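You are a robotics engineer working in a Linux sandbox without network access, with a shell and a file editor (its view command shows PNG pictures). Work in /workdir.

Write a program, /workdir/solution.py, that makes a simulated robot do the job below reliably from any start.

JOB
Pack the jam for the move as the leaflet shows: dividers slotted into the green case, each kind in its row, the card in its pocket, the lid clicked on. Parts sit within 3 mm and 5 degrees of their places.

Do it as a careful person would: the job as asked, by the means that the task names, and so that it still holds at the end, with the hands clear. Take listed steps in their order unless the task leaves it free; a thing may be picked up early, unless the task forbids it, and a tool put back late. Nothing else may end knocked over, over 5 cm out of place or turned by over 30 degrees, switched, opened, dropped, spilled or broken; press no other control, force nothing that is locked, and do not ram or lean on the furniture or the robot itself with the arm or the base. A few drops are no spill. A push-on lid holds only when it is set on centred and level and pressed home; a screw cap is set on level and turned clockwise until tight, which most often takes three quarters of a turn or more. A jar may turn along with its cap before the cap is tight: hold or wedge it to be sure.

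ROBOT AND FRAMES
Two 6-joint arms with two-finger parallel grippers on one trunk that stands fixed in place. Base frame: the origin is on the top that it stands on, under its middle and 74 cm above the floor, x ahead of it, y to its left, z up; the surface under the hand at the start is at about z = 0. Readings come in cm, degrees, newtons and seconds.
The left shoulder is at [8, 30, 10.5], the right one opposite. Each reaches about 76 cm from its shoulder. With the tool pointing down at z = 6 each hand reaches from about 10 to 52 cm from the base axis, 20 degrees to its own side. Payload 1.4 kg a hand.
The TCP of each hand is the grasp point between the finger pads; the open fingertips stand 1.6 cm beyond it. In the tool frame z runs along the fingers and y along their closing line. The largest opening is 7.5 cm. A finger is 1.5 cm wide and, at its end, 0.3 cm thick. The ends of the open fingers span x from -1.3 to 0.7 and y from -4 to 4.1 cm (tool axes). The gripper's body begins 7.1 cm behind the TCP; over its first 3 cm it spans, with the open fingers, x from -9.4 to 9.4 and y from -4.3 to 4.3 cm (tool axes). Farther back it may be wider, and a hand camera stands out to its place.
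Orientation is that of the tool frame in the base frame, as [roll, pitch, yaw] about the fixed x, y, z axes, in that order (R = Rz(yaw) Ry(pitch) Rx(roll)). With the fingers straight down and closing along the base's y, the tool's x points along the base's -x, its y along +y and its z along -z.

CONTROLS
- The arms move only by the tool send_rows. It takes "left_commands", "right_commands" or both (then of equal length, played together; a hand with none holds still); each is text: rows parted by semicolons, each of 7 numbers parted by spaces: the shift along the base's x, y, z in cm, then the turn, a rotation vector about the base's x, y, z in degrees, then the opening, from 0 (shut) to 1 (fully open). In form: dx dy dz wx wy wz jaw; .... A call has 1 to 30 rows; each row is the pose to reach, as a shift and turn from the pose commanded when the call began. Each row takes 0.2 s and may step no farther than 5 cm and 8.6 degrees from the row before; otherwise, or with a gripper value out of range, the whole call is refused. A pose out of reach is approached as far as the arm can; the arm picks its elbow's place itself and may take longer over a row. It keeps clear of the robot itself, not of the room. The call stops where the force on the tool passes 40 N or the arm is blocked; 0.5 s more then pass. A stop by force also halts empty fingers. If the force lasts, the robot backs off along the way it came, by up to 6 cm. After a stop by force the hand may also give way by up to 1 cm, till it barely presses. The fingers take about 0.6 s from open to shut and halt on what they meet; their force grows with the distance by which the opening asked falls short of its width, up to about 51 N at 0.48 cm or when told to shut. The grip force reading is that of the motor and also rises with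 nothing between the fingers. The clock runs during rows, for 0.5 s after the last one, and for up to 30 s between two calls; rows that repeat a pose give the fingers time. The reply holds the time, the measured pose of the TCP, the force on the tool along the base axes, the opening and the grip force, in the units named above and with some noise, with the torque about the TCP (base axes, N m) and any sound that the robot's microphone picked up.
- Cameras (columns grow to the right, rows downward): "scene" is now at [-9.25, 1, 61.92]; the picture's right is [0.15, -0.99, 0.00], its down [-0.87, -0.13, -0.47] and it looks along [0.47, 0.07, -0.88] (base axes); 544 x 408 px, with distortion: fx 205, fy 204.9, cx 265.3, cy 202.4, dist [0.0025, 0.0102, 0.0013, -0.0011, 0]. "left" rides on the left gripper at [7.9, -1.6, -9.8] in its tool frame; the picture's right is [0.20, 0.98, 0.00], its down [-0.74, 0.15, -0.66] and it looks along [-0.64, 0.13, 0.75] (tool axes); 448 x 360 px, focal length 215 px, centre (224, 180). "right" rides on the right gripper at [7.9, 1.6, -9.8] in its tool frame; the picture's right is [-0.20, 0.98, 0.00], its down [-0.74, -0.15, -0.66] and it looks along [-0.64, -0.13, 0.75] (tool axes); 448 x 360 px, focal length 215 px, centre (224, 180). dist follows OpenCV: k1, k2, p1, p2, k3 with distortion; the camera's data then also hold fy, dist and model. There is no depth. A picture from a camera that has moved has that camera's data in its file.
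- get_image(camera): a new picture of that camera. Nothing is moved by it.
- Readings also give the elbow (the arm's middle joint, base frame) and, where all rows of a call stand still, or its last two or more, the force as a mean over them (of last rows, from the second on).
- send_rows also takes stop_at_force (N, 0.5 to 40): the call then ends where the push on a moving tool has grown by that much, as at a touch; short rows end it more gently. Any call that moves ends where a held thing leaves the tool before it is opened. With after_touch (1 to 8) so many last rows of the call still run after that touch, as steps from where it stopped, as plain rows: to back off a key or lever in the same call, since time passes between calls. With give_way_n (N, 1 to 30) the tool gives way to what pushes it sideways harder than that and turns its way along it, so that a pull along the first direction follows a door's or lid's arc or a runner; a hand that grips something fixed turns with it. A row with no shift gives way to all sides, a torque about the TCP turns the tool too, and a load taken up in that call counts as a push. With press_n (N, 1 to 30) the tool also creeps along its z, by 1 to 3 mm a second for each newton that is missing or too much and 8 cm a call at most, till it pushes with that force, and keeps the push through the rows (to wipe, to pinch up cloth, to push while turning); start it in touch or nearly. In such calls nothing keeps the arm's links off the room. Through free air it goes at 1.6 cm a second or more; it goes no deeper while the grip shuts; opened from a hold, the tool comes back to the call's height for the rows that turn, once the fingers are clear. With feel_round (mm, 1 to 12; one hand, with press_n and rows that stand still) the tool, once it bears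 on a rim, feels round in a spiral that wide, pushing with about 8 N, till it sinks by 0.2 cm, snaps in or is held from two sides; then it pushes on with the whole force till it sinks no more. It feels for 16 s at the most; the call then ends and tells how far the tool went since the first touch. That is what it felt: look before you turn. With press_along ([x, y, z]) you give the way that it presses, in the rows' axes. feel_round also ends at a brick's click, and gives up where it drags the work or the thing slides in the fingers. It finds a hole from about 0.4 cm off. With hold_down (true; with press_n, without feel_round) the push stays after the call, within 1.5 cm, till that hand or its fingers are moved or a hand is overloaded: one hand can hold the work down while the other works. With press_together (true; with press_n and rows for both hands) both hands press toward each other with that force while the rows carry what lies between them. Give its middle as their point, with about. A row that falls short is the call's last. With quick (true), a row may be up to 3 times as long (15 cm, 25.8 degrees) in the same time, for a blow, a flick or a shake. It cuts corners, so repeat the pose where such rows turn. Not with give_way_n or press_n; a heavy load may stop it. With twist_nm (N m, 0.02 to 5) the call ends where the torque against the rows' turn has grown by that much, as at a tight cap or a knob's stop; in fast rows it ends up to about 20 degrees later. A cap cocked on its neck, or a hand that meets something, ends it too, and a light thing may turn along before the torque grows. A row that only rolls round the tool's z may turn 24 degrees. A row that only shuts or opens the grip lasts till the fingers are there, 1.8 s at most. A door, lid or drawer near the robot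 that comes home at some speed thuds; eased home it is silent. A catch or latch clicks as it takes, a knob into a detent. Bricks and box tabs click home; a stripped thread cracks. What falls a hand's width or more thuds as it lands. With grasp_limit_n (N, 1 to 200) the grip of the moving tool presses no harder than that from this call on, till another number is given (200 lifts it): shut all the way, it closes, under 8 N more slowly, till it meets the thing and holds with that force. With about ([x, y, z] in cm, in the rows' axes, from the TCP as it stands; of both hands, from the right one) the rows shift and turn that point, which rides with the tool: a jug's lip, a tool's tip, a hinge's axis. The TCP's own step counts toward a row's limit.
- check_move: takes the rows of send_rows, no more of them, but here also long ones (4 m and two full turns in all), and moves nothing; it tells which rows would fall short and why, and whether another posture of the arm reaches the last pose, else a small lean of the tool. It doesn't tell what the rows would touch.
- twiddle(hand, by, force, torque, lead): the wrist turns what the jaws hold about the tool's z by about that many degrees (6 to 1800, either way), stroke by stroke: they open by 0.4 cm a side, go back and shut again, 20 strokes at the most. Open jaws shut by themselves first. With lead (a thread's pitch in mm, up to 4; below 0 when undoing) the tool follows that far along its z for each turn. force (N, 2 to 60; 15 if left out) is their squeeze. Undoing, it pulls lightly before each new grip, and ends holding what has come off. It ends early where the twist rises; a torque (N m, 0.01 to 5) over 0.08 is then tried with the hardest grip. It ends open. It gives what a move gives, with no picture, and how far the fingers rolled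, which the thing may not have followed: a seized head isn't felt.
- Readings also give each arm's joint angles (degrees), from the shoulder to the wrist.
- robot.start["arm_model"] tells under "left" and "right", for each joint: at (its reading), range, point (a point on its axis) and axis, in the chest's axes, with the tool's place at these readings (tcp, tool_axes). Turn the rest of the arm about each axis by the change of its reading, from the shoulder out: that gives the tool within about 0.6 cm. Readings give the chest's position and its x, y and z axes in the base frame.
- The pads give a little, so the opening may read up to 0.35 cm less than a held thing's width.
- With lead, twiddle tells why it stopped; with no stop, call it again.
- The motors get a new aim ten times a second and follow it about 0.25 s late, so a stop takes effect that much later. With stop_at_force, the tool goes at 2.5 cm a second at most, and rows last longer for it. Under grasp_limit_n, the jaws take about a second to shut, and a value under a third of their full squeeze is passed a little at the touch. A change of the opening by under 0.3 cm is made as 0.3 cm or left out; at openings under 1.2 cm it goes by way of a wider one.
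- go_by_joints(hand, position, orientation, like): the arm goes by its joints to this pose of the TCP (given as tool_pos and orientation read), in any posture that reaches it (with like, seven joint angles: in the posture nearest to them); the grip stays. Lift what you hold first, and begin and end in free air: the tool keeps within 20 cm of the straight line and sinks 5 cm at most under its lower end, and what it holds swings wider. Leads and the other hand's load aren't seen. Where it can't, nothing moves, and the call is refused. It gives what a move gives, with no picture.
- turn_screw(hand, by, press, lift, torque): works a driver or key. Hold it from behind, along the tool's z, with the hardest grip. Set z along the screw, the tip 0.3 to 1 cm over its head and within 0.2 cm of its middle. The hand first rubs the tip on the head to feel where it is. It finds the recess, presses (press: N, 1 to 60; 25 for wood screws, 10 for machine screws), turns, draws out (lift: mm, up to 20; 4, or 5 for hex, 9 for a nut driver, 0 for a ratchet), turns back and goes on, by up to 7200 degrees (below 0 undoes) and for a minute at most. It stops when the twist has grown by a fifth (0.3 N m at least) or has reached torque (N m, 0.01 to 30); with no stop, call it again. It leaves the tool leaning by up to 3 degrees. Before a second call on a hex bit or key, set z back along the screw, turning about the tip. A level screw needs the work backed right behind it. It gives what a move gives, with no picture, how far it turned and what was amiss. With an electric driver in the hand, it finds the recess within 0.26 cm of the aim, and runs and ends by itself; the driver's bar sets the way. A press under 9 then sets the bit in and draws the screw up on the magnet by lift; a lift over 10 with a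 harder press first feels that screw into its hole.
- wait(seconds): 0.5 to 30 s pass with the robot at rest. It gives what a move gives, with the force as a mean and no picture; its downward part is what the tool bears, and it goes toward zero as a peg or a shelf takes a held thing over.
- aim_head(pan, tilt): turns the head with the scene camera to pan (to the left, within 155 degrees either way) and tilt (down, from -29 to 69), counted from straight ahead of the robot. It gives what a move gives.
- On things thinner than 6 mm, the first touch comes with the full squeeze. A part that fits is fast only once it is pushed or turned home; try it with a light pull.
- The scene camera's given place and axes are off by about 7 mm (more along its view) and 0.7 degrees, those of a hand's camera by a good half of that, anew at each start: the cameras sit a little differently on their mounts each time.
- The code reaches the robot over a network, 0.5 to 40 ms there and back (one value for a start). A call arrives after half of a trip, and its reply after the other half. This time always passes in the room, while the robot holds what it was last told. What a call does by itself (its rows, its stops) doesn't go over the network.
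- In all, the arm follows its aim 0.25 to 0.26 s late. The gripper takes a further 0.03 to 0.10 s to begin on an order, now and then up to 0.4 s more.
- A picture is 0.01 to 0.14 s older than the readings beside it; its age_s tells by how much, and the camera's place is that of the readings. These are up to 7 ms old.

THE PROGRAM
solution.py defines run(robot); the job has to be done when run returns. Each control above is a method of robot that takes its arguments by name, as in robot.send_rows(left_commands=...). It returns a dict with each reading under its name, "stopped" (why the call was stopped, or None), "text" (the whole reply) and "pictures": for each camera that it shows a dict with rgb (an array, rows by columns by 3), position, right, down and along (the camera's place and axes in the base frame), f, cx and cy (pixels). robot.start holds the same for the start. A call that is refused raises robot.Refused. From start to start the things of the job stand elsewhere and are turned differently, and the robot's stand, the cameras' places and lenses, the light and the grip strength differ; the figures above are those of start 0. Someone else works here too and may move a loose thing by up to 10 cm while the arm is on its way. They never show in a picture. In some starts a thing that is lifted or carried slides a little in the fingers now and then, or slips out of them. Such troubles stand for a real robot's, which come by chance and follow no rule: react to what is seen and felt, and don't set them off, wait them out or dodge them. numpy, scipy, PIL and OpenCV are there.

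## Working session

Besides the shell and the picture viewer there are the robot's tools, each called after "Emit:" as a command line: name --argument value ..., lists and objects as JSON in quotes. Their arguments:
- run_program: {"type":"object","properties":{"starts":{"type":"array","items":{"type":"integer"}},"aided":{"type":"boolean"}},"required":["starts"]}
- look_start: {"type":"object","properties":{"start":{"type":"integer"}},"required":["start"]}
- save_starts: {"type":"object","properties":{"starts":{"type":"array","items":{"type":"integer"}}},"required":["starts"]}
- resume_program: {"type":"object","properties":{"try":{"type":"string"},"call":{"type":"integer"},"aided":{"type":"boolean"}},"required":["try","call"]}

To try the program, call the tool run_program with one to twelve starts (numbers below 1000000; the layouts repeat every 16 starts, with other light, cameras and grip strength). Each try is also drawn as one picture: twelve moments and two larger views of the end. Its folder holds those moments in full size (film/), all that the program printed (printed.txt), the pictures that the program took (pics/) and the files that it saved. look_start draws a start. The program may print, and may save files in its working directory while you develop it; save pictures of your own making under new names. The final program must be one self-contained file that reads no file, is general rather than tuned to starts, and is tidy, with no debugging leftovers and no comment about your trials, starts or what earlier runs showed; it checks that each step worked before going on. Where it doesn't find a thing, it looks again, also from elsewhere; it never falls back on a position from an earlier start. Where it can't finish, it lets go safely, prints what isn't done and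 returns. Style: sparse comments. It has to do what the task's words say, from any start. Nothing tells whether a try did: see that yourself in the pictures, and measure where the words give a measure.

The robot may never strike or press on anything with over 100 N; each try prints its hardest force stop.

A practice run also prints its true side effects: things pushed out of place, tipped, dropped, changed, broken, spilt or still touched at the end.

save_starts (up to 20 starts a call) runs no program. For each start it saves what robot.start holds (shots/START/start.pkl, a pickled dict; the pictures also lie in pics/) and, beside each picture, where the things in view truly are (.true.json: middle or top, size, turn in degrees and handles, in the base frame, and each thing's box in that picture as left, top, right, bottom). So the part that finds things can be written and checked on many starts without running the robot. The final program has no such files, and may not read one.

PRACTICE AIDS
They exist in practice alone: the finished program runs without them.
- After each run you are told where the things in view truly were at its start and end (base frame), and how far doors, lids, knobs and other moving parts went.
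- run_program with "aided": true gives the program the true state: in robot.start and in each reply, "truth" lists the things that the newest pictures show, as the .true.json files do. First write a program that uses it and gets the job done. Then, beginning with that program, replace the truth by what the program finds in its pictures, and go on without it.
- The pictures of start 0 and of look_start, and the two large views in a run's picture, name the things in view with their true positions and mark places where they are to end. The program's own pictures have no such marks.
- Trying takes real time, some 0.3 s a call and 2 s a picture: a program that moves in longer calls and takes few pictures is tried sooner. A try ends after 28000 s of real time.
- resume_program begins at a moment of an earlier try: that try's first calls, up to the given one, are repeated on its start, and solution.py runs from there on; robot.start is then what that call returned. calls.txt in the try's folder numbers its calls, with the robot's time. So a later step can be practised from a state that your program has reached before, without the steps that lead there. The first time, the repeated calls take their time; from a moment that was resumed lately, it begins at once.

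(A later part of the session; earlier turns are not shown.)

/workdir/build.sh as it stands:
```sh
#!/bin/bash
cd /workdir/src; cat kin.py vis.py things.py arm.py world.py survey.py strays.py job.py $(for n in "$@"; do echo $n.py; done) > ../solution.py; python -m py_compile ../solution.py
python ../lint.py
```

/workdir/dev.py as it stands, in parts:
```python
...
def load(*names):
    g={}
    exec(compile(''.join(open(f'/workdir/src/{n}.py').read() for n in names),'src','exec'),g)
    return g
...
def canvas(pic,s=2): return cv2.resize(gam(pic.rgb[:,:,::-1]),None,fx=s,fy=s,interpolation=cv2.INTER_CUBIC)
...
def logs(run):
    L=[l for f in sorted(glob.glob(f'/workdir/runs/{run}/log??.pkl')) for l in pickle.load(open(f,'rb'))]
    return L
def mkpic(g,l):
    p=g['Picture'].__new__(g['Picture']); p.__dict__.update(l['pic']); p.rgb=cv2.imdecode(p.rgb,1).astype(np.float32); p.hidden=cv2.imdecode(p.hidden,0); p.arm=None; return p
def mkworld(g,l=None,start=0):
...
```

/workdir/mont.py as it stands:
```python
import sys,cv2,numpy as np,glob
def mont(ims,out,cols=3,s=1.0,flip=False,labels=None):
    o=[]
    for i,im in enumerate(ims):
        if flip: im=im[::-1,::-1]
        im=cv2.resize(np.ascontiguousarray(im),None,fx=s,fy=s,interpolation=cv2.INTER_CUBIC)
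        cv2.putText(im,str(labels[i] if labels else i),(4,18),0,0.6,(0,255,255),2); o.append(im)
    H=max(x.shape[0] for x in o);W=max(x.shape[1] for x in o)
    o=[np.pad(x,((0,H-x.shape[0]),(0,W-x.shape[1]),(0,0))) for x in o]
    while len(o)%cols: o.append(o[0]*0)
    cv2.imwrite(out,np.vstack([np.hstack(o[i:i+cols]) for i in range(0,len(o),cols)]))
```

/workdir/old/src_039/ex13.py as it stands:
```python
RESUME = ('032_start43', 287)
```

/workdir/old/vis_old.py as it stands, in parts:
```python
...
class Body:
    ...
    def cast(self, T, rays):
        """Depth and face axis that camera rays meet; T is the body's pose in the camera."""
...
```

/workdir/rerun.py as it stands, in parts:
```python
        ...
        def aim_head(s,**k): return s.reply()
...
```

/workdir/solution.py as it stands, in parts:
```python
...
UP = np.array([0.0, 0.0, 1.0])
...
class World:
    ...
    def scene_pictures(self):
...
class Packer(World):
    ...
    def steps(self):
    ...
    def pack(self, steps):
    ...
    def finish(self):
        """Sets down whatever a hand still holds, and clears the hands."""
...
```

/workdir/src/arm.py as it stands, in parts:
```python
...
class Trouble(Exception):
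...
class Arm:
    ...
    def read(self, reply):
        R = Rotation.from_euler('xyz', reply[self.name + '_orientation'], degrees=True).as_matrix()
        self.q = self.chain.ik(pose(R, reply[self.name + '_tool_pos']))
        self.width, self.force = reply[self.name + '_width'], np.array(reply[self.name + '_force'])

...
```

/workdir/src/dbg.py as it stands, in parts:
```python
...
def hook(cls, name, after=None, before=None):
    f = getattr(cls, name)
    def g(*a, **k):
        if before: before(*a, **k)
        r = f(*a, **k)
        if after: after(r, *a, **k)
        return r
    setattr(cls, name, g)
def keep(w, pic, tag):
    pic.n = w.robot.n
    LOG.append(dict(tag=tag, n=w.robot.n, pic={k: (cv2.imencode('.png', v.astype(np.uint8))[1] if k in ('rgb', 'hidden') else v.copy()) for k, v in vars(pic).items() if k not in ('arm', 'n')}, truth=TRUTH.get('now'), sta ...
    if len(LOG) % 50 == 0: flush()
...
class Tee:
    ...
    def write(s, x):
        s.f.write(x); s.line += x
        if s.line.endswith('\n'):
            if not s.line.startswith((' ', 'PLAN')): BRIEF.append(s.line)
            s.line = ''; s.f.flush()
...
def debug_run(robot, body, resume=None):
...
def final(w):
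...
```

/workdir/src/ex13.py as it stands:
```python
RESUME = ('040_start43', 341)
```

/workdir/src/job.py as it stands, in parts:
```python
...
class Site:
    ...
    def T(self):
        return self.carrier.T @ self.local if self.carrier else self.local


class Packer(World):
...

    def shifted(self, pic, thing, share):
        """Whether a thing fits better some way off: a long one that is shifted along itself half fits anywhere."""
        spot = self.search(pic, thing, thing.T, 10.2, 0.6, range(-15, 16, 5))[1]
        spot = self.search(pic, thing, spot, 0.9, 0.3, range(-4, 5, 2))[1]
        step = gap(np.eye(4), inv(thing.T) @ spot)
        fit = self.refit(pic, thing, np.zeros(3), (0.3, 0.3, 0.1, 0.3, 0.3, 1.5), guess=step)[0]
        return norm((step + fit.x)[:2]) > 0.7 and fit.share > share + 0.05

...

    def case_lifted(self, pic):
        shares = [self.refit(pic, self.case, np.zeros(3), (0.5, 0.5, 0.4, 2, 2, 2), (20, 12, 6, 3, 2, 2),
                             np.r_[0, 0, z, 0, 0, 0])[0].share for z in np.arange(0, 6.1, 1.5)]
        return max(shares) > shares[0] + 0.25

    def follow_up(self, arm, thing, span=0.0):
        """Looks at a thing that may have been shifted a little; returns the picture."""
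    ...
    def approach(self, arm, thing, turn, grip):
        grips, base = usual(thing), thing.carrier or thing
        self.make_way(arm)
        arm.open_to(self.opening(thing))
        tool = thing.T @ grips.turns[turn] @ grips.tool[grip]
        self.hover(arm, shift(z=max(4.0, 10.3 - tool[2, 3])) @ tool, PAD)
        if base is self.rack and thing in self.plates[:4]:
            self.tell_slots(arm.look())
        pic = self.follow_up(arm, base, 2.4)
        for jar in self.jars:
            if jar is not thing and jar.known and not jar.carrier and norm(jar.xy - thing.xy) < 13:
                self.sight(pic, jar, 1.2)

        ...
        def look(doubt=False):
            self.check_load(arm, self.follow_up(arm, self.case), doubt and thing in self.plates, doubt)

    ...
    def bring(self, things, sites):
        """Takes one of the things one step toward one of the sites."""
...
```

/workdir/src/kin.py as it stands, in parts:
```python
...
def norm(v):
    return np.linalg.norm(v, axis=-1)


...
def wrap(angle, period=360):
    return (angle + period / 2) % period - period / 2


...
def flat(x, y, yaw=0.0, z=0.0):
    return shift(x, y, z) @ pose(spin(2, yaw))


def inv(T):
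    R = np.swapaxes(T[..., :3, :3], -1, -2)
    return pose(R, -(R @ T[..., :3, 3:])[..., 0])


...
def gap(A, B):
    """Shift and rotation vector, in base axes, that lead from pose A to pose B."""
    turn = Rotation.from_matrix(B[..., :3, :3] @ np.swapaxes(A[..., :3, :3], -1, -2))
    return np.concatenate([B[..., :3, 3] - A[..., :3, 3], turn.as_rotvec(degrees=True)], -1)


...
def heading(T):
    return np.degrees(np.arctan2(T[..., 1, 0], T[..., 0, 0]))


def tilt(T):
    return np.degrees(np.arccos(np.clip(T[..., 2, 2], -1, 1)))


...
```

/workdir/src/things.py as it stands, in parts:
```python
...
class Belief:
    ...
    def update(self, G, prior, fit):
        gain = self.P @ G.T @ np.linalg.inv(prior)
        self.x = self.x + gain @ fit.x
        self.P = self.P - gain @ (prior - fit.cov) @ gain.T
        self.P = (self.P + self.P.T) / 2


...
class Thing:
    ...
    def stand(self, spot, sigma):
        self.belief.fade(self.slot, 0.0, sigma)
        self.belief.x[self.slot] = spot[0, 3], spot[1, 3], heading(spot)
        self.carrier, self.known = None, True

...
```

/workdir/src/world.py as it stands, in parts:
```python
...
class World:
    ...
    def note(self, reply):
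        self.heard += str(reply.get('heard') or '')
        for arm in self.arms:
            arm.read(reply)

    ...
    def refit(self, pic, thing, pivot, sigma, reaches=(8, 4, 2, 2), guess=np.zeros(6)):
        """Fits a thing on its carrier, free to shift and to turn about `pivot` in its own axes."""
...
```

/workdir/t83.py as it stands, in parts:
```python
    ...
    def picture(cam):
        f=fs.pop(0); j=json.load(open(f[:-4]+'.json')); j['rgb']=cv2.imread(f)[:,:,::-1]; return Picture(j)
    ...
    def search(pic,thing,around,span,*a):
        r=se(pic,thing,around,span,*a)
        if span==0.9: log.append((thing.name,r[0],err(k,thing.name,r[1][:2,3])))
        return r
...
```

```bash
cd /workdir && cat v/t83.log; ps aux | grep -c t83; python - <<'EOF'
p='src/job.py'; s=open(p).read()
a=s.index('    def shifted(self'); b=s.index('    def case_lifted')
s=s[:a]+'''    def comb(self, pic, thing, span, turn=0):
        """The best (score, spot) within a span of where a thing is thought to be, coarsely and then finely."""
        spot = self.search(pic, thing, thing.T, span, 0.6, range(turn - 15, turn + 16, 5))[1]
        return self.search(pic, thing, spot, 0.9, 0.3, range(-4, 5, 2))

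    def shifted(self, pic, thing, share):
        """Whether a thing fits better some way off: a long one that is shifted along itself half fits anywhere."""
        step = gap(np.eye(4), inv(thing.T) @ self.comb(pic, thing, 10.2)[1])
        fit = self.refit(pic, thing, np.zeros(3), (0.3, 0.3, 0.1, 0.3, 0.3, 1.5), guess=step)[0]
        return norm((step + fit.x)[:2]) > 0.7 and fit.share > share + 0.05

    def tell_slots(self, pic):
        """Makes sure by the plates' colours that the rack is not taken to be a slot on, or the other way round."""
        score, spot = max((self.comb(pic, self.rack, 12, turn) for turn in (0, 180)), key=lambda found: found[0])
        if score > max(0.55, self.comb(pic, self.rack, 1.2)[0] + 0.1):
            self.rack.stand(spot, (0.7, 0.7, 3))
            raise Trouble('the rack is not where it was')

'''+s[b:]
s=s.replace("if base is self.rack and thing in self.plates[:4]:","if base is self.rack and thing in self.plates[:2]:")
open(p,'w').write(s)
EOF
cat > t87.py <<'EOF'
from dev import *
import time
g=load('kin','vis','things','arm','world','survey','strays','job'); globals().update(g)
D=pickle.load(open('v/rackpics.pkl','rb')); res=[]; rng=np.random.default_rng(0); t0=time.time()
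for run,l in D[::int(sys.argv[1])]:
  for plant in (0,1):
    w=mkworld(g,l); pic=mkpic(g,l); arm=pic.arm=w.arms[l['tag']=='right']; n=sum(p.carrier is w.rack for p in w.plates); arm.look=lambda:pic
    w.belief.P=np.diag(np.r_[np.full(42,.1),np.tile([.5,.5,3],17)]**2)
    S=[]; se=w.comb
    def comb(*a): r=se(*a); S.append(r[0]); return r
    w.comb=comb; T0=w.rack.T; a=y=0
    if plant:
        a=rng.choice([0,180])*(n>3); y=rng.choice([-6,-3,3,6]+[0]*int(a>0)); w.rack.stand(T0@flat(rng.normal()*.5,y+rng.normal()*.3,a+rng.normal()*2),(1,1,1))
    try:
        if n>3: w.tell_slots(pic)
        w.follow_up(arm,w.rack,2.4); hit=0
    except Lost: hit=2
    except Trouble: hit=1
    e=norm(w.rack.xy-T0[:2,3])+abs(wrap(heading(w.rack.T)-heading(T0)))/10
    res.append([n,plant,hit,e]+([max(S[:2]),S[2]] if n>3 else [0,0]))
    if hit and not plant or e>2.5 and (hit<2 or n>3): print(run,l['n'],n,'plant',plant,hit,np.array(S),'err %.1f'%e,a,y,flush=True)
res=np.array(res); print('t',(time.time()-t0)/len(res))
for n in range(5,0,-1):
  for plant in(0,1):
    r=res[(res[:,0]==n)&(res[:,1]==plant)]; print(n,plant,len(r),'min',r.min(0)[2:],'max',r.max(0)[2:])
EOF
OMP_NUM_THREADS=1 timeout 570 python t87.py 3; python -c "
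import pickle;print(len(pickle.load(open('/workdir/v/t83.pkl','rb'))))"
```

```text
multiprocessing.pool.RemoteTraceback: 
"""
Traceback (most recent call last):
  File "/workdir/t83.py", line 21, in one
    s,bal=a; k=s%16; w=world(s); log=[]; se=w.search; R=rack_true(k)
                                                        ~~~~~~~~~^^^
  File "/workdir/t83.py", line 11, in rack_true
    W,B=([np.array(t['centre'][:2]) for t in LAY[k].values() if t['name']==n][:2] for n in('white divider','blue divider'))
    ^^^
  File "/workdir/t83.py", line 11, in <genexpr>
    W,B=([np.array(t['centre'][:2]) for t in LAY[k].values() if t['name']==n][:2] for n in('white divider','blue divider'))
                                             ~~~^^^
KeyError: 14
"""

The above exception was the direct cause of the following exception:

Traceback (most recent call last):
  File "/workdir/t83.py", line 50, in <module>
    for o in Pool(2).imap(one,[(s,b) for s in starts for b in (0,1)]):
             ~~~~~~~~~~~~^^^^^^^^^^^^^^^^^^^^^^^^^^^^^^^^^^^^^^^^^^^^
KeyError: 14
1
t 0.5899023705837774
5 0 23 min [0.   0.04 0.6  0.6 ] max [0.   1.37 0.85 0.85]
5 1 23 min [1.   0.08 0.61 0.13] max [1.   1.26 0.86 0.4 ]
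4 0 19 min [0.   0.03 0.74 0.74] max [0.   0.19 0.86 0.86]
4 1 19 min [1.   0.07 0.72 0.14] max [1.   0.42 0.88 0.53]
3 0 18 min [0.   0.04 0.   0.  ] max [0.  0.2 0.  0. ]
3 1 18 min [0.   0.07 0.   0.  ] max [2.   6.88 0.   0.  ]
2 0 23 min [0.   0.02 0.   0.  ] max [0.   0.22 0.   0.  ]
2 1 23 min [0.  0.1 0.  0. ] max [2.   6.58 0.   0.  ]
1 0 19 min [0.   0.06 0.   0.  ] max [0.   2.23 0.   0.  ]
1 1 19 min [0.   0.15 0.   0.  ] max [2.   6.52 0.   0.  ]
16
```

```bash
cd /workdir && python - <<'EOF'
import pickle,glob,numpy as np
LAY=pickle.load(open('v/layouts.pkl','rb')); print(sorted(LAY))
for d in sorted(glob.glob('runs/0[34]*_start*')):
    k=int(d.split('start')[1])%16
    if k in LAY or not glob.glob(d+'/log00.pkl'): continue
    for l in [l for l in pickle.load(open(d+'/log00.pkl','rb')) if l['tag']=='scene'][:3]:
        for t in l['truth'] or []: LAY.setdefault(k,{})[(t['name'],tuple(np.round(t['centre'][:2])))]=t
print({k:len(v) for k,v in LAY.items()}); pickle.dump(LAY,open('v/layouts.pkl','wb'))
EOF
export OMP_NUM_THREADS=1; python t83.py > v/t83.log 2>&1; cat v/t83.log
```

```text
[0, 1, 2, 3, 4, 5, 6, 7, 8, 9, 10, 11, 12, 13]
{2: 16, 3: 16, 4: 17, 5: 16, 6: 18, 7: 17, 8: 16, 9: 18, 10: 17, 11: 16, 12: 18, 13: 18, 0: 18, 1: 16, 14: 18, 15: 16}
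Still running in the background as job /tmp/bash_jobs.1000/15de48948147 (pid 13588).
```

```bash
cd /workdir && cat > t83r.py <<'EOF'
import pickle,numpy as np
np.set_printoptions(precision=2,suppress=True,linewidth=170)
R=pickle.load(open('v/t83.pkl','rb')); print(len(R))
for b in(0,1):
    r=[o for o in R if o['bal']==b]; print('bal',b,len(r))
    for n in('case','lid','rack','jar'):
        a=np.array([o[n] for o in r]); d=a[:,0]-a[:,1]; print('  ',n,'true',np.percentile(a[:,0],[0,2,5,25,50]),'false',np.percentile(a[:,1],[50,95,98,100]),'diff',np.percentile(d,[0,2,5,25,50]))
    print('   pocket',np.percentile([o['pocket'] for o in r],[0,2,5,25,50]))
    print('   rack wrong',[(o['s'],np.round(o['rackerr'],1).tolist()) for o in r if o['rackerr'][0]>2.2 or o['rackerr'][1]>6])
    print('   far',[(o['s'],round(float(o['err']),1)) for o in r if o['err']>3.5]); print('   missing',[(o['s'],o['missing']) for o in r if o['missing']])
P=[(a,b) for a,b in zip(R[::2],R[1::2])]
print('sides differ',[(a['s'],float(a['sides']),float(b['sides'])) for a,b in P if abs(a['sides']-b['sides'])>1]); print('leaflet differ',[(a['s'],np.array(a['leaflet']),np.array(b['leaflet'])) for a,b in P if np.abs(np.subtract(a['leaflet'],b['leaflet'])).max()>1.6])
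EOF
sleep 240; python t83r.py; cat v/t83.log
```

```text
235
bal 0 118
   case true [0.44 0.58 0.64 0.77 0.88] false [0.23 0.48 0.56 0.86] diff [-0.01  0.31  0.35  0.52  0.59]
   lid true [0.24 0.47 0.51 0.63 0.69] false [0.19 0.35 0.47 0.63] diff [-0.14  0.11  0.25  0.42  0.5 ]
   rack true [0.01 0.32 0.35 0.45 0.5 ] false [0.37 0.52 0.57 0.61] diff [-0.21 -0.1  -0.06  0.07  0.14]
   jar true [0.47 0.57 0.74 0.94 0.98] false [0.6  0.97 1.   1.  ] diff [-0.17 -0.15 -0.03  0.26  0.36]
   pocket [ 0.41  0.84  1.09  5.31 11.88]
   rack wrong [(23, [2.3, 0.9]), (43, [99, 99]), (75, [2.2, 0.0]), (121, [6.5, 0.1])]
   far [(12, 5.3), (15, 13.5), (17, 3.9), (21, 7.3), (31, 13.4), (42, 6.8), (43, 25.6), (47, 14.0), (53, 3.5), (67, 13.1), (70, 5.7), (73, 6.8), (75, 3.6), (77, 3.7), (78, 7.4), (79, 14.1), (83, 6.5), (94, 10.6), (95, 13.1), (97, 9.7), (108, 5.8), (109, 9.5), (111, 12.4), (127, 14.1), (128, 5.7)]
   missing [(43, ['cherry jar', 'cherry jar']), (46, ['peach jar']), (76, ['lid'])]
bal 1 117
   case true [0.45 0.58 0.59 0.79 0.89] false [0.23 0.44 0.53 0.86] diff [-0.01  0.31  0.35  0.54  0.61]
   lid true [0.28 0.52 0.56 0.66 0.71] false [0.22 0.44 0.6  0.9 ] diff [-0.18  0.02  0.24  0.41  0.5 ]
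   rack true [0.05 0.32 0.35 0.45 0.52] false [0.34 0.47 0.48 0.55] diff [-0.14 -0.03 -0.01  0.1   0.16]
   jar true [0.47 0.67 0.74 0.93 0.98] false [0.6  0.95 1.   1.  ] diff [-0.17 -0.09 -0.01  0.23  0.36]
   pocket [ 0.2   0.26  0.64  5.13 12.6 ]
   rack wrong [(23, [2.3, 0.9]), (43, [99, 99]), (75, [2.3, 0.0])]
   far [(12, 5.3), (15, 13.5), (17, 3.9), (21, 7.0), (31, 13.4), (42, 6.8), (43, 25.6), (47, 14.0), (53, 3.5), (67, 13.1), (70, 5.7), (73, 6.6), (76, 6.0), (77, 3.7), (78, 7.4), (79, 14.1), (83, 6.5), (94, 10.6), (95, 13.1), (97, 9.7), (108, 5.8), (109, 9.5), (111, 12.4), (127, 14.1), (128, 5.9)]
   missing [(43, ['cherry jar']), (46, ['peach jar'])]
sides differ []
leaflet differ []
```

```bash
cd /workdir && sleep 100; python - <<'EOF'
import pickle,numpy as np
R=pickle.load(open('v/t83.pkl','rb')); print(len(R)); ROWS=pickle.load(open('v/cast.pkl','rb'))
for a,b in zip(R[::2],R[1::2]):
    if b['lid'][0]-b['lid'][1]<0.25 or b['rack'][0]<0.36 or b['case'][0]-b['case'][1]<.3: print(a['s'],a['s']%16,ROWS[a['s']][0][5:8],'lid',np.round(a['lid'],2),np.round(b['lid'],2),'rack',np.round(a['rack'],2),np.round(b['rack'],2),'case',np.round(b['case'],2),'err %.1f %.1f'%(b['err'],b['rackerr'][0]))
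EOF
```

```text
248
14 14 026 lid [0.92 0.12] [0.92 0.24] rack [0.31 0.28] [0.31 0.28] case [0.91 0.22] err 2.7 2.1
24 8 027 lid [0.53 0.3 ] [0.52 0.33] rack [0.57 0.5 ] [0.55 0.42] case [0.59 0.25] err 1.9 0.4
30 14 030 lid [0.81 0.1 ] [0.82 0.9 ] rack [0.44 0.41] [0.43 0.4 ] case [0.68 0.22] err 1.7 1.3
42 10 032 lid [0.65 0.15] [0.64 0.15] rack [0.58 0.36] [0.57 0.32] case [0.85 0.86] err 6.8 0.3
43 11 041 lid [0.7 0.2] [0.66 0.18] rack [0.01 0.01] [0.05 0.05] case [0.45 0.35] err 25.6 99.0
44 12 032 lid [0.75 0.16] [0.75 0.76] rack [0.48 0.28] [0.49 0.32] case [0.77 0.16] err 1.7 1.4
46 14 032 lid [0.6 0.2] [0.59 0.24] rack [0.33 0.35] [0.33 0.35] case [0.56 0.26] err 2.1 1.5
57 9 039 lid [0.74 0.1 ] [0.73 0.23] rack [0.34 0.33] [0.32 0.33] case [0.92 0.2 ] err 1.4 0.6
73 9 042 lid [0.76 0.22] [0.76 0.24] rack [0.32 0.22] [0.36 0.28] case [0.93 0.37] err 6.6 0.3
76 12 045 lid [0.24 0.38] [0.28 0.46] rack [0.5  0.29] [0.51 0.34] case [0.79 0.19] err 6.0 1.1
103 7 047 lid [0.72 0.63] [0.73 0.63] rack [0.51 0.29] [0.52 0.29] case [0.98 0.23] err 1.7 1.7
105 9 049 lid [0.67 0.21] [0.69 0.09] rack [0.31 0.27] [0.34 0.31] case [0.99 0.21] err 1.6 0.7
121 9 056 lid [0.61 0.  ] [0.75 0.27] rack [0.37 0.42] [0.32 0.29] case [0.91 0.23] err 1.3 0.9
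129 1 057 lid [0.7  0.55] [0.75 0.53] rack [0.61 0.42] [0.64 0.48] case [0.94 0.47] err 2.8 1.3
```

```bash
cd /workdir && cat > src/ex16.py <<'EOF'
def body(w):
    hook(World, 'survey', report)
    def fake(r, w):
        print('FOUND rack', w.belief.x[w.rack.slot], rel(w, w.plates[0]))
        w.rack.stand(w.rack.T @ flat(0, 3, 180), (0.7, 0.7, 3)); print('FAKE rack', w.belief.x[w.rack.slot])
    hook(Packer, 'prepare', fake)
    hook(Packer, 'comb', lambda r, w, p, t, *a: print('  comb', t.name, a, '%.2f' % r[0]))
    try: w.pack(list(w.steps()))
    except (Trouble, w.robot.Refused) as e: print('GIVE UP', e)
    finally:
        w.finish(); w.scene_pictures(); final(w)
def run(robot): debug_run(robot, body, None)
EOF
./build.sh dbg ex16
```

```text
ATTR? w sum 291
```

Emit:
run_program --starts '[128,121,65]' --aided true

```text
start 128: the program ran to its end; ended at 806 s after 580 calls; force stops 0; side effects: none; picture: runs/059_start128/film.png
truly, at the start (base frame, cm): jam case middle [27.1, 15.1, 2.6], turned -90.0 degrees; white divider middle [36.7, -4.5, 3.0], turned 155.0 degrees; blue divider middle [34.2, -9.9, 3.0], turned 155.0 degrees; white divider middle [35.4, -7.2, 3.0], turned 155.0 degrees; blue divider middle [32.9, -12.7, 3.0], turned 155.0 degrees; fragile card middle [31.6, -15.4, 4.2], turned 155.0 degrees; cherry jam jar middle [24.1, 32.4, 3.4], turned -98.0 degrees; cherry jam jar middle [43.3, 37.4, 3.4], turned 53.0 degrees; peach jam jar middle [34.2, 34.0, 3.4], turned -115.0 degrees; peach jam jar middle [14.2, 47.1, 3.4], turned -55.0 degrees; peach jam jar middle [34.7, 46.8, 3.4], turned -75.0 degrees; fig jam jar middle [0.3, 18.0, 3.4], turned -115.0 degrees; fig jam jar middle [25.7, 54.9,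 3.4], turned 25.0 degrees; fig jam jar middle [10.9, 9.5, 3.4], turned -38.0 degrees; clear lid middle [27.7, -33.6, 2.8], turned -169.0 degrees; slotted block middle [34.2, -9.9, 1.1], turned -115.0 degrees
truly, at the end (base frame, cm): jam case middle [27.1, 15.1, 2.6], turned -90.0 degrees; white divider middle [30.7, 15.1, 2.6], turned 90.0 degrees; blue divider middle [27.6, 12.2, 2.6], turned -180.0 degrees; white divider middle [24.8, 15.1, 2.6], turned 90.0 degrees; blue divider middle [27.7, 18.0, 2.6], turned -180.0 degrees; fragile card middle [17.5, 15.1, 3.8], turned -90.0 degrees; cherry jam jar middle [33.6, 21.0, 3.8], turned -174.0 degrees; cherry jam jar middle [33.6, 15.2, 3.8], turned 93.0 degrees; cherry jam jar middle [33.6, 9.2, 3.8], turned -8.0 degrees; peach jam jar middle [27.8, 15.0, 3.8], turned -160.0 degrees; peach jam jar middle [27.7, 21.0, 3.8], turned 169.0 degrees; peach jam jar middle [27.7, 9.3, 3.8], turned -150.0 degrees; fig jam jar middle [21.7, 20.9, 3.8], turned -102.0 degrees; fig jam jar middle [21.8, 15.1, 3.8], turned -66.0 degrees; fig jam jar middle [21.8, 9.3, 3.8], turned -9.0 degrees; clear lid middle [27.7, 15.1, 7.2], turned -90.0 degrees
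FINAL  w5 b11 w5 b5 f10 cj0 cj10 cj0 pj14 pj0 pj10 fj14 fj0 fj10 c0
 0 drops 1 troubles
END t=806/985

start 121: the program ran to its end; ended at 839 s after 623 calls; force stops 1, the hardest at 40 N; side effects: none; picture: runs/059_start121/film.png
truly, at the start (base frame, cm): jam case middle [36.2, 22.2, 2.6], turned -179.0 degrees; white divider middle [32.3, 6.7, 3.0], turned 179.0 degrees; blue divider middle [32.2, 0.7, 3.0], turned 179.0 degrees; white divider middle [32.3, 3.7, 3.0], turned 179.0 degrees; blue divider middle [32.2, -2.3, 3.0], turned 179.0 degrees; fragile card middle [32.1, -5.3, 4.2], turned 179.0 degrees; cherry jam jar middle [6.7, 51.1, 3.4], turned -83.0 degrees; cherry jam jar middle [21.9, 49.2, 3.4], turned -166.0 degrees; cherry jam jar middle [29.2, 38.7, 3.4], turned 117.0 degrees; peach jam jar middle [19.8, 61.2, 3.4], turned 120.0 degrees; peach jam jar middle [21.6, 24.6, 3.4], turned -96.0 degrees; peach jam jar middle [52.2, 51.1, 3.4], turned 56.0 degrees; fig jam jar middle [41.7, 39.2, 3.4], turned -94.0 degrees; fig jam jar middle [34.6, 47.5, 3.4], turned 158.0 degrees; fig jam jar middle [33.0, 57.9, 3.4], turned -118.0 degrees; clear lid middle [44.7, -22.8, 2.8], turned -47.0 degrees
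truly, at the end (base frame, cm): jam case middle [36.2, 22.2, 2.6], turned -179.0 degrees; white divider middle [36.2, 18.7, 2.6], turned -179.0 degrees; blue divider middle [33.2, 21.6, 2.6], turned 91.0 degrees; white divider middle [36.1, 24.6, 2.6], turned -179.0 degrees; blue divider middle [39.2, 21.7, 2.6], turned 91.0 degrees; fragile card middle [35.9, 31.8, 3.8], turned -179.0 degrees; cherry jam jar middle [42.2, 15.9, 3.8], turned 129.0 degrees; cherry jam jar middle [36.2, 15.7, 3.8], turned 92.0 degrees; cherry jam jar middle [30.3, 15.6, 3.8], turned 59.0 degrees; peach jam jar middle [30.2, 21.4, 3.8], turned 46.0 degrees; peach jam jar middle [36.1, 21.6, 3.8], turned -154.0 degrees; peach jam jar middle [42.1, 21.8, 3.8], turned -2.0 degrees; fig jam jar middle [41.9, 27.6, 3.8], turned -62.0 degrees; fig jam jar middle [30.0, 27.5, 3.8], turned 130.0 degrees; fig jam jar middle [36.0, 27.6, 3.8], turned -161.0 degrees; clear lid middle [36.2, 21.6, 7.2], turned -179.0 degrees
FINAL  w8 b8 w8 b6 f16 cj10 cj11 cj11 pj15 pj11 pj10 fj11 fj23 fj15 c1
 0 drops 1 troubles
END t=839/1036

start 65: the program ran to its end; ended at 979 s after 702 calls; force stops 0; side effects: none; picture: runs/059_start65/film.png
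truly, at the start (base frame, cm): jam case middle [35.5, -16.2, 2.6], turned -90.0 degrees; white divider middle [28.3, -30.8, 3.0], turned -178.0 degrees; blue divider middle [28.5, -36.8, 3.0], turned -178.0 degrees; white divider middle [28.4, -33.8, 3.0], turned -178.0 degrees; blue divider middle [28.6, -39.8, 3.0], turned -178.0 degrees; fragile card middle [28.7, -42.8, 4.2], turned -178.0 degrees; cherry jam jar middle [38.1, -0.1, 3.4], turned -13.0 degrees; cherry jam jar middle [18.0, -21.1, 3.4], turned 46.0 degrees; cherry jam jar middle [29.0, 7.3, 3.4], turned 109.0 degrees; peach jam jar middle [43.3, 15.8, 3.4], turned -120.0 degrees; peach jam jar middle [21.5, 30.2, 3.4], turned -65.0 degrees; peach jam jar middle [8.3, 12.3, 3.4], turned -13.0 degrees; fig jam jar middle [46.0, 5.5, 3.4], turned -18.0 degrees; fig jam jar middle [58.1, 12.4, 3.4], turned 179.0 degrees; fig jam jar middle [20.6, -13.1, 3.4], turned -95.0 degrees; clear lid middle [37.4, -62.9, 2.8], turned 140.0 degrees
truly, at the end (base frame, cm): jam case middle [35.5, -16.2, 2.6], turned -90.0 degrees; white divider middle [39.0, -16.2, 2.6], turned -90.0 degrees; blue divider middle [36.1, -19.1, 2.6], turned -180.0 degrees; white divider middle [33.1, -16.2, 2.6], turned -90.0 degrees; blue divider middle [36.0, -13.3, 2.6], turned -180.0 degrees; fragile card middle [25.9, -16.2, 3.8], turned -90.0 degrees; cherry jam jar middle [41.9, -10.4, 3.8], turned -14.0 degrees; cherry jam jar middle [42.0, -22.1, 3.8], turned 90.0 degrees; cherry jam jar middle [41.9, -16.2, 3.8], turned 79.0 degrees; peach jam jar middle [35.9, -10.3, 3.8], turned -150.0 degrees; peach jam jar middle [36.1, -22.1, 3.8], turned 159.0 degrees; peach jam jar middle [36.0, -16.1, 3.8], turned -58.0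 degrees; fig jam jar middle [30.1, -10.3, 3.8], turned -34.0 degrees; fig jam jar middle [30.2, -22.2, 3.8], turned 148.0 degrees; fig jam jar middle [30.1, -16.2, 3.8], turned -95.0 degrees; clear lid middle [36.1, -16.2, 7.2], turned -90.0 degrees
FINAL  w5 b5 w5 b11 f10 cj14 cj0 cj10 pj20 pj0 pj14 fj10 fj10 fj10 c0
 0 drops 1 troubles
END t=979/1183
```

```bash
cd /workdir; for r in runs/059_*; do echo == $r; cut -c1-170 $r/brief.txt | head -20; grep -m8 "comb" $r/debug.txt | tr '\n' ' '; echo; done; grep -n -B12 -A8 "^STOP" runs/059_start121/debug.txt | cut -c1-190 | head -50
```

```text
== runs/059_start121
FOUND rack [32.21  1.32  0.09]  | true [ 4.17 14.83  3.  ] err [0.15 0.14 0.  ] yaw 0.1 tilt 0.0/0.0
FAKE rack [  32.21    4.32 -179.91]
TROUBLE 69 the rack is not where it was
RELAY 3.5 right lid [ 24. -21.   0.] (np.int64(1), np.int64(3))
STOP 579 stopped in row 1 (right hand): the force on the tool passed its limit 
REALIGN 582 right [ 0.28  0.58  0.99 -0.92  1.24  0.13] [-0.01  0.01  0.14 -0.2   0.41 -0.06]
HEARD 610 heard: snap [-0.6, 0.1, -0.2] [2.7, -0.8, 18.9]
FINAL  w8 b8 w8 b6 f16 cj10 cj11 cj11 pj15 pj11 pj10 fj11 fj23 fj15 c1
  comb rack (12, 0) 0.38   comb rack (12, 180) 0.73   comb rack (1.2,) 0.15   comb rack (12, 0) 0.73   comb rack (12, 180) 0.42   comb rack (1.2,) 0.73   comb rack (12, 0) 0.65   comb rack (12, 180) 0.40 
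== runs/059_start128
FOUND rack [ 34.34 -10.11 -25.43]  | true [19.6  9.   3. ] err [ 0.05 -0.21  0.  ] yaw -0.0 tilt 0.0/0.0
FAKE rack [ 35.63  -7.4  154.57]
TROUBLE 70 the rack is not where it was
SHORT 496 left hand out of reach, approached as far as the arm can row 5 (row 5: the arm would meet the robot's body; short by 0.4 cm and 0.0 degrees)
SHORT 498 left hand out of reach, approached as far as the arm can row 2 (row 2: the arm would meet the robot's body; short by 0.4 cm and 1.0 degrees)
SHORT 499 left hand out of reach, approached as far as the arm can row 2 (row 2: the arm would meet the robot's body; short by 0.5 cm and 1.0 degrees)
HEARD 566 heard: snap [0.1, 1.5, 20.3] [0.4, -0.4, 0.1]
FINAL  w5 b11 w5 b5 f10 cj0 cj10 cj0 pj14 pj0 pj10 fj14 fj0 fj10 c0
  comb rack (12, 0) 0.30   comb rack (12, 180) 0.67   comb rack (1.2,) 0.16   comb rack (12, 0) 0.79   comb rack (12, 180) 0.44   comb rack (1.2,) 0.79   comb case (10.2,) 0.97   comb rack (12, 0) 0.83 
== runs/059_start65
FOUND rack [ 27.57 -36.74   1.45]  | true [14.6 -7.8  3. ] err [ 0.02 -0.46  0.  ] yaw 0.8 tilt 0.0/0.0
FAKE rack [  27.5   -33.75 -178.55]
TROUBLE 67 the rack is not where it was
RELAY 1.3 left peach jar [18.  3.  0.] (np.int64(2), np.int64(4))
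REALIGN 655 right [ 0.92 -0.58  0.42 -2.14 -1.92 -0.04] [ 0.28 -0.13 -0.23 -0.53 -0.45 -0.04]
REALIGN 673 right [-0.94  1.06  0.4  -2.45 -0.06 -0.1 ] [-0.01  0.01 -0.25 -0.9   0.11 -0.22]
HEARD 688 heard: snap [3.8, 2.5, 17.1] [0.0, -0.2, -0.6]
FINAL  w5 b5 w5 b11 f10 cj14 cj0 cj10 pj20 pj0 pj14 fj10 fj10 fj10 c0
  comb rack (12, 0) 0.41   comb rack (12, 180) 0.81   comb rack (1.2,) 0.16   comb rack (12, 0) 0.84   comb rack (12, 180) 0.44   comb rack (1.2,) 0.84   comb rack (12, 0) 0.79   comb rack (12, 180) 0.37 
818-RELAY 3.5 right lid [ 24. -21.   0.] (np.int64(1), np.int64(3))
819-  arrive right 0.27
820-  565 see lid [0.13 0.09 0.61 0.22 0.1  0.2 ] [ 0.08 -0.35  1.19] 0.93/143
821-  567 see lid [ 0.04 -0.05  0.09  0.01  0.07 -0.04] [0.01 0.1  0.08] 0.94/132
822-  settle 0.16 lift -0.41 [0. 0. 0.]
823-  569 see lid [-0.02 -0.05  0.05  0.08  0.03 -0.07] [0.01 0.06 0.06] 0.95/125
824-  settle 0.10 lift -0.75 [0. 0. 0.]
825- GRASP 570 1.56
826-  572 refit lid [ 0.01 -0.02  0.04 -0.12 -0.11  0.01] 0.54/67 z 8.06 | true [-7.92 44.44 10.9 ] err [-0.42 -0.15  0.04] yaw -0.7 tilt 2.0/1.7
827- PUT 572 width 1.56
828-  arrive right 0.17
829-  settle 0.43 lift -2.16 [-0.09 -0.16 -0.3 ]
830:STOP 579 stopped in row 1 (right hand): the force on the tool passed its limit 
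831- CKPT 580
832-PLAN 2.6 left lid (np.int64(1), np.int64(8)) t=765/947
833-  arrive right 1.29
834-REALIGN 582 right [ 0.28  0.58  0.99 -0.92  1.24  0.13] [-0.01  0.01  0.14 -0.2   0.41 -0.06]
835-  arrive left 0.26
836-  588 see lid [ 0.17  0.09 -0.21  0.7  -0.49  0.14] [-0.14 -0.34 -0.3 ] 1.00/150
837-  590 see lid [ 0.06 -0.   -0.13  0.35 -0.55 -0.03] [ 0.01 -0.01  0.  ] 0.99/146
838-  settle 0.12 lift -1.66 [0. 0. 0.]
```

```bash
cd /workdir && sed -n 568,584p runs/059_start121/calls.txt | cut -c1-200; echo; sed -n 582,592p runs/056_start121/calls.txt | cut -c1-200; grep -n -B10 -A6 "^STOP" runs/056_start121/debug.txt | cut -c1-170; grep -H "RELAY.*lid" runs/0[345]*/brief.txt | cut -c1-90 | tail -40; grep -H "^STOP" runs/0[345]*/brief.txt | grep -v "left the tool" | cut -c1-120
```

```text
568 743.6 s send_rows
569 743.6 s get_image
570 744.8 s send_rows
571 746.7 s send_rows
572 746.7 s get_image
573 751.8 s send_rows
574 755.4 s send_rows
575 757.9 s send_rows
576 759.6 s send_rows
577 761.3 s send_rows
578 762.6 s send_rows
579 763.5 s send_rows
580 765.2 s send_rows
581 768.8 s send_rows
582 772.2 s send_rows
583 773.9 s send_rows
584 775.0 s send_rows

582 813.7 s send_rows
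583 814.8 s send_rows
584 816.7 s send_rows
585 816.7 s get_image
586 821.9 s send_rows
587 825.4 s send_rows
588 826.9 s send_rows
589 828.0 s send_rows
590 829.4 s send_rows
591 832.9 s send_rows
592 836.2 s send_rows
805-  arrive right 0.35
806-  575 see lid [ 0.23  0.05  0.71  0.4  -0.33  0.18] [0.27 0.16 0.96] 0.91/137
807-  577 see lid [ 0.03 -0.02  0.09  0.22  0.17  0.01] [0.02 0.08 0.09] 0.99/141
808-  settle 0.17 lift 0.39 [0. 0. 0.]
809-  580 see lid [-0.04 -0.    0.03  0.17  0.07 -0.01] [ 0.02  0.   -0.01] 0.97/130
810-  settle 0.11 lift 0.56 [ 0.08 -0.07  0.13]
811- GRASP 583 1.56
812-  585 refit lid [-0.05 -0.01  0.02 -0.04 -0.17  0.01] 0.58/71 z 7.63 | true [-7.82 44.34 10.5 ] err [-0.22 -0.32  0.07] yaw -0.7 tilt 1.0/1.1
813- PUT 585 width 1.56
814-  arrive right 0.16
815:STOP 588 stopped in row 5 (right hand): the held thing left the tool; the comma
816-drop from [ 23.88 -21.02   4.34]
817-DROP 589 right lid [ 23.87 -21.02   0.  ] pad [ 23.83 -21.05   8.71]
818-TROUBLE 589 the lid slipped out of the fingers
819- CKPT 589
820-  arrive right 0.23
821- SURVEY [  1. -76. -76.  -8.] [-40.5  84.5]  0.8/-1 -- 0.8/-1 0.7/ 0.8/ 0.8/ 0.8/ 0.7/ 0.7/ 0.7/ 0.8/ 0.9/
runs/031_start41/brief.txt:RELAY 3.5 right lid [ 24. -21.   0.] (np.int64(1), np.int64(3))
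runs/042_start73/brief.txt:RELAY 3.5 right lid [ 24. -21.   0.] (np.int64(1), np.int64(3))
runs/046_start89/brief.txt:RELAY 3.5 right lid [ 24. -21.   0.] (np.int64(1), np.int64(3))
runs/056_start121/brief.txt:RELAY 3.5 right lid [ 24. -21.   0.] (np.int64(0), np.int64(3)
runs/059_start121/brief.txt:RELAY 3.5 right lid [ 24. -21.   0.] (np.int64(1), np.int64(3)
runs/059_start121/brief.txt:STOP 579 stopped in row 1 (right hand): the force on the tool passed its limit 
```

```bash
cd /workdir && cat > t88.py <<'EOF'
from dev import *
g=load('kin','vis','things','arm','world','survey','strays','job'); globals().update(g)
ims=[]
for run,lo,hi in(('059_start121',568,591),('056_start121',582,606)):
    for l in logs(run):
        if lo<=l['n']<=hi and len(ims)<(4 if run[2]=='9' else 8) and (l['tag']!='scene' or l['n']%3==0):
            w=mkworld(g,l); p=mkpic(g,l); im=cv2.resize(canvas(p,1),(448,360)); cv2.putText(im,'%s %d %s'%(run[:3],l['n'],l['tag']),(5,20),0,.6,(0,0,255),2); ims.append(im)
            print(run,l['n'],l['tag'],w.arms[1].q,[ (t['centre'],t['yaw'],t['tilt']) for t in l['truth'] or [] if 'lid' in t['name']], 'rack',w.rack.known,w.belief.x[w.rack.slot],[ (t['centre'],t['yaw']) for t in l['truth'] or [] if 'block' in t['name']])
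ims+=[0*ims[0]]*(8-len(ims))
cv2.imwrite('v/a.png',cv2.resize(np.vstack([np.hstack(ims[:4]),np.hstack(ims[4:8])]),None,fx=.8,fy=.8))
EOF
python t88.py
```

```text
059_start121 569 right [ 5.74 34.04 76.7  69.15 -0.49 50.24] [([44.7, -22.8, 2.8], -47.0, 0)] rack True [32.16  1.08  0.29] []
059_start121 572 right [ 5.38 33.26 59.18 85.7  -0.9  50.19] [([44.9, -22.7, 10.9], -47.0, 2)] rack True [32.16  1.07  0.29] []
059_start121 588 left [-101.96    2.16  100.3    78.25   -0.19   -1.16] [([23.4, -21.7, 2.8], 88.0, 0)] rack True [32.16  1.07  0.29] []
059_start121 590 left [-102.13    2.12  100.5    78.09   -0.38   -1.23] [([23.4, -21.7, 2.8], 88.0, 0)] rack True [32.22  1.15  0.42] []
056_start121 585 right [ 5.59 33.39 60.12 85.09 -0.51 50.19] [([44.8, -22.6, 10.5], -47.0, 1)] rack True [32.08  1.08  0.27] []
056_start121 594 scene [-100.94    1.86  100.48   78.37   -0.28   -1.24] [([23.7, -21.8, 2.8], 89.0, 0)] rack True [32.08  1.08  0.27] []
056_start121 601 right [ 39.56 -19.32 114.73  82.4    0.66 -88.36] [([23.7, -21.8, 2.8], 89.0, 0)] rack True [32.08  1.08  0.27] []
056_start121 603 right [ 34.8   -9.36 106.11  80.03  -3.89 -42.32] [([23.7, -21.8, 2.8], 89.0, 0)] rack True [32.08  1.08  0.27] []
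```

View /workdir/v/a.png

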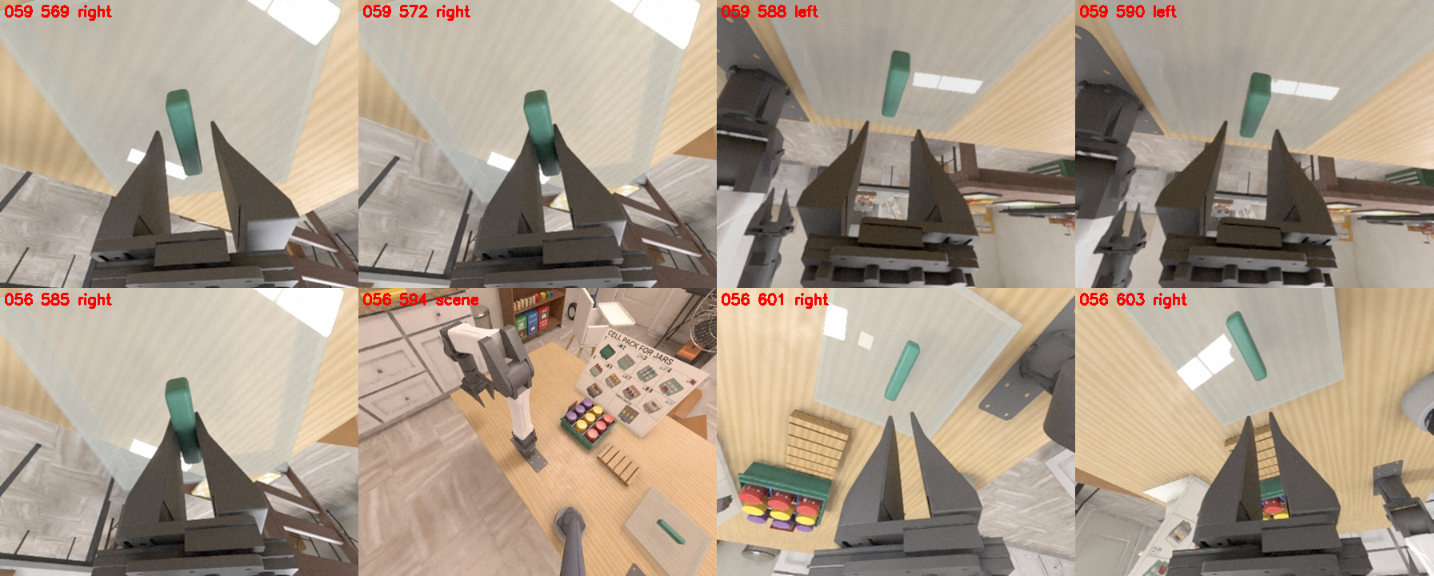

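```bash
cd /workdir && grep CKPT runs/059_start121/debug.txt | tail -3; grep CKPT runs/056_start121/debug.txt | tail -5; cat src/ex13.py; cat > src/ex17.py <<'EOF'
def body(w):
    steps = list(w.steps()); arm = w.arms[1]; note = w.note
    def log(rep):
        note(rep)
        if w.lid.carrier is arm or w.robot.n > RESUME[1] + 10: print('N', w.robot.n, 'F', arm.force, 'M', rep['right_ft_torque'], 'w', arm.width, 'q', arm.q.round(), 'lid', w.lid.T[:3, 3], 'tilt %.1f' % tilt(w.lid.T))
    w.note = log
    def shots(r, *a):
        w.note(w.robot.aim_head(pan=-50, tilt=65)); keep(w, w.picture('scene'), 'scene'); print('TRUE', [(t['centre'], t['yaw'], t['tilt']) for t in TRUTH['now'] if 'lid' in t['name']]); arm.look()
    hook(Packer, 'set_down', shots, shots)
    hook(Packer, 'let_go', shots)
    try: w.bring(*steps[-1])
    except (Trouble, w.robot.Refused) as e: print('GIVE UP', e)
def run(robot): debug_run(robot, body, RESUME)
EOF
```

```text
 CKPT 553
 CKPT 553
 CKPT 580
 CKPT 563
 CKPT 589
 CKPT 607
 CKPT 622
 CKPT 630
RESUME = ('040_start43', 341)
```

```bash
cd /workdir && echo "RESUME = ('059_start121', 553)" > src/ex13.py && ./build.sh dbg ex17 ex13
```

```text
ATTR? w sum 291
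```

Emit:
resume_program --try "059_start121" --call 553 --aided true

```text
start 121: the program ran to its end; ended at 716 s after 0 calls; force stops 0; side effects: none; picture: runs/060_start121/film.png
truly, at the start (base frame, cm): jam case middle [36.2, 22.2, 2.6], turned -179.0 degrees; white divider middle [32.3, 6.7, 3.0], turned 179.0 degrees; blue divider middle [32.2, 0.7, 3.0], turned 179.0 degrees; white divider middle [32.3, 3.7, 3.0], turned 179.0 degrees; blue divider middle [32.2, -2.3, 3.0], turned 179.0 degrees; fragile card middle [32.1, -5.3, 4.2], turned 179.0 degrees; cherry jam jar middle [6.7, 51.1, 3.4], turned -83.0 degrees; cherry jam jar middle [21.9, 49.2, 3.4], turned -166.0 degrees; cherry jam jar middle [29.2, 38.7, 3.4], turned 117.0 degrees; peach jam jar middle [19.8, 61.2, 3.4], turned 120.0 degrees; peach jam jar middle [21.6, 24.6, 3.4], turned -96.0 degrees; peach jam jar middle [52.2, 51.1, 3.4], turned 56.0 degrees; fig jam jar middle [41.7, 39.2, 3.4], turned -94.0 degrees; fig jam jar middle [34.6, 47.5, 3.4], turned 158.0 degrees; fig jam jar middle [33.0, 57.9, 3.4], turned -118.0 degrees; clear lid middle [44.7, -22.8, 2.8], turned -47.0 degrees
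truly, at the end (base frame, cm): jam case middle [36.2, 22.2, 2.6], turned -179.0 degrees; white divider middle [36.3, 18.7, 2.6], turned -179.0 degrees; blue divider middle [33.2, 21.6, 2.6], turned 91.0 degrees; white divider middle [36.1, 24.6, 2.6], turned -179.0 degrees; blue divider middle [39.2, 21.7, 2.6], turned 91.0 degrees; fragile card middle [35.9, 31.8, 3.8], turned -179.0 degrees; cherry jam jar middle [42.2, 15.9, 3.8], turned 129.0 degrees; cherry jam jar middle [36.2, 15.7, 3.8], turned 92.0 degrees; cherry jam jar middle [30.3, 15.6, 3.8], turned 59.0 degrees; peach jam jar middle [30.2, 21.4, 3.8], turned 46.0 degrees; peach jam jar middle [36.2, 21.6, 3.8], turned -154.0 degrees; peach jam jar middle [42.1, 21.8, 3.8], turned -2.0 degrees; fig jam jar middle [41.9, 27.6, 3.8], turned -62.0 degrees; fig jam jar middle [30.0, 27.5, 3.8], turned 130.0 degrees; fig jam jar middle [36.0, 27.6, 3.8], turned -161.0 degrees; clear lid middle [44.7, -22.8, 2.8], turned -47.0 degrees
Trace ine 2472, in <lambda> hook(Packer, 'bring', None, lambda w, *a: (save(w), print(' CKPT', w.robot.n))) File "solution.py", line 2442, in save pickle.dump(dict(objs=[pack(o) for o in w.things + w.arms + [w, w.belief]], model=w.robot.start['arm_model']), open('ckpt_%d.pkl' % w.robot.n, 'wb')) AttributeError: Can't get local object 'body.<locals>.log' 
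 0 drops 0 troubles
END t=0/612
```

```bash
cd /workdir && python - <<'EOF'
p='src/ex17.py'; s=open(p).read()
s=s.replace("; note = w.note","").replace("def log(rep):\n        note(rep)\n","def log(r, w, rep):\n").replace("w.note = log","hook(World, 'note', log)")
open(p,'w').write(s)
EOF
./build.sh dbg ex17 ex13
```

```text
ATTR? w sum 291
```

Emit:
resume_program --try "059_start121" --call 553 --aided true

```text
start 121: the program ran to its end; ended at 748 s after 21 calls; force stops 0; side effects: none; picture: runs/061_start121/film.png
truly, at the start (base frame, cm): jam case middle [36.2, 22.2, 2.6], turned -179.0 degrees; white divider middle [32.3, 6.7, 3.0], turned 179.0 degrees; blue divider middle [32.2, 0.7, 3.0], turned 179.0 degrees; white divider middle [32.3, 3.7, 3.0], turned 179.0 degrees; blue divider middle [32.2, -2.3, 3.0], turned 179.0 degrees; fragile card middle [32.1, -5.3, 4.2], turned 179.0 degrees; cherry jam jar middle [6.7, 51.1, 3.4], turned -83.0 degrees; cherry jam jar middle [21.9, 49.2, 3.4], turned -166.0 degrees; cherry jam jar middle [29.2, 38.7, 3.4], turned 117.0 degrees; peach jam jar middle [19.8, 61.2, 3.4], turned 120.0 degrees; peach jam jar middle [21.6, 24.6, 3.4], turned -96.0 degrees; peach jam jar middle [52.2, 51.1, 3.4], turned 56.0 degrees; fig jam jar middle [41.7, 39.2, 3.4], turned -94.0 degrees; fig jam jar middle [34.6, 47.5, 3.4], turned 158.0 degrees; fig jam jar middle [33.0, 57.9, 3.4], turned -118.0 degrees; clear lid middle [44.7, -22.8, 2.8], turned -47.0 degrees
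truly, at the end (base frame, cm): jam case middle [36.2, 22.2, 2.6], turned -179.0 degrees; white divider middle [36.3, 18.7, 2.6], turned -179.0 degrees; blue divider middle [33.2, 21.6, 2.6], turned 91.0 degrees; white divider middle [36.1, 24.6, 2.6], turned -179.0 degrees; blue divider middle [39.2, 21.7, 2.6], turned 91.0 degrees; fragile card middle [35.9, 31.8, 3.8], turned -179.0 degrees; cherry jam jar middle [42.2, 15.9, 3.8], turned 129.0 degrees; cherry jam jar middle [36.2, 15.7, 3.8], turned 92.0 degrees; cherry jam jar middle [30.3, 15.6, 3.8], turned 59.0 degrees; peach jam jar middle [30.2, 21.4, 3.8], turned 46.0 degrees; peach jam jar middle [36.2, 21.6, 3.8], turned -154.0 degrees; peach jam jar middle [42.1, 21.8, 3.8], turned -2.0 degrees; fig jam jar middle [41.9, 27.6, 3.8], turned -62.0 degrees; fig jam jar middle [30.0, 27.5, 3.8], turned 130.0 degrees; fig jam jar middle [36.0, 27.6, 3.8], turned -161.0 degrees; clear lid middle [43.7, -23.0, 2.8], turned -46.0 degrees
GIVE UP the lid slipped out of the fingers
 1 drops 0 troubles
END t=748/29
```

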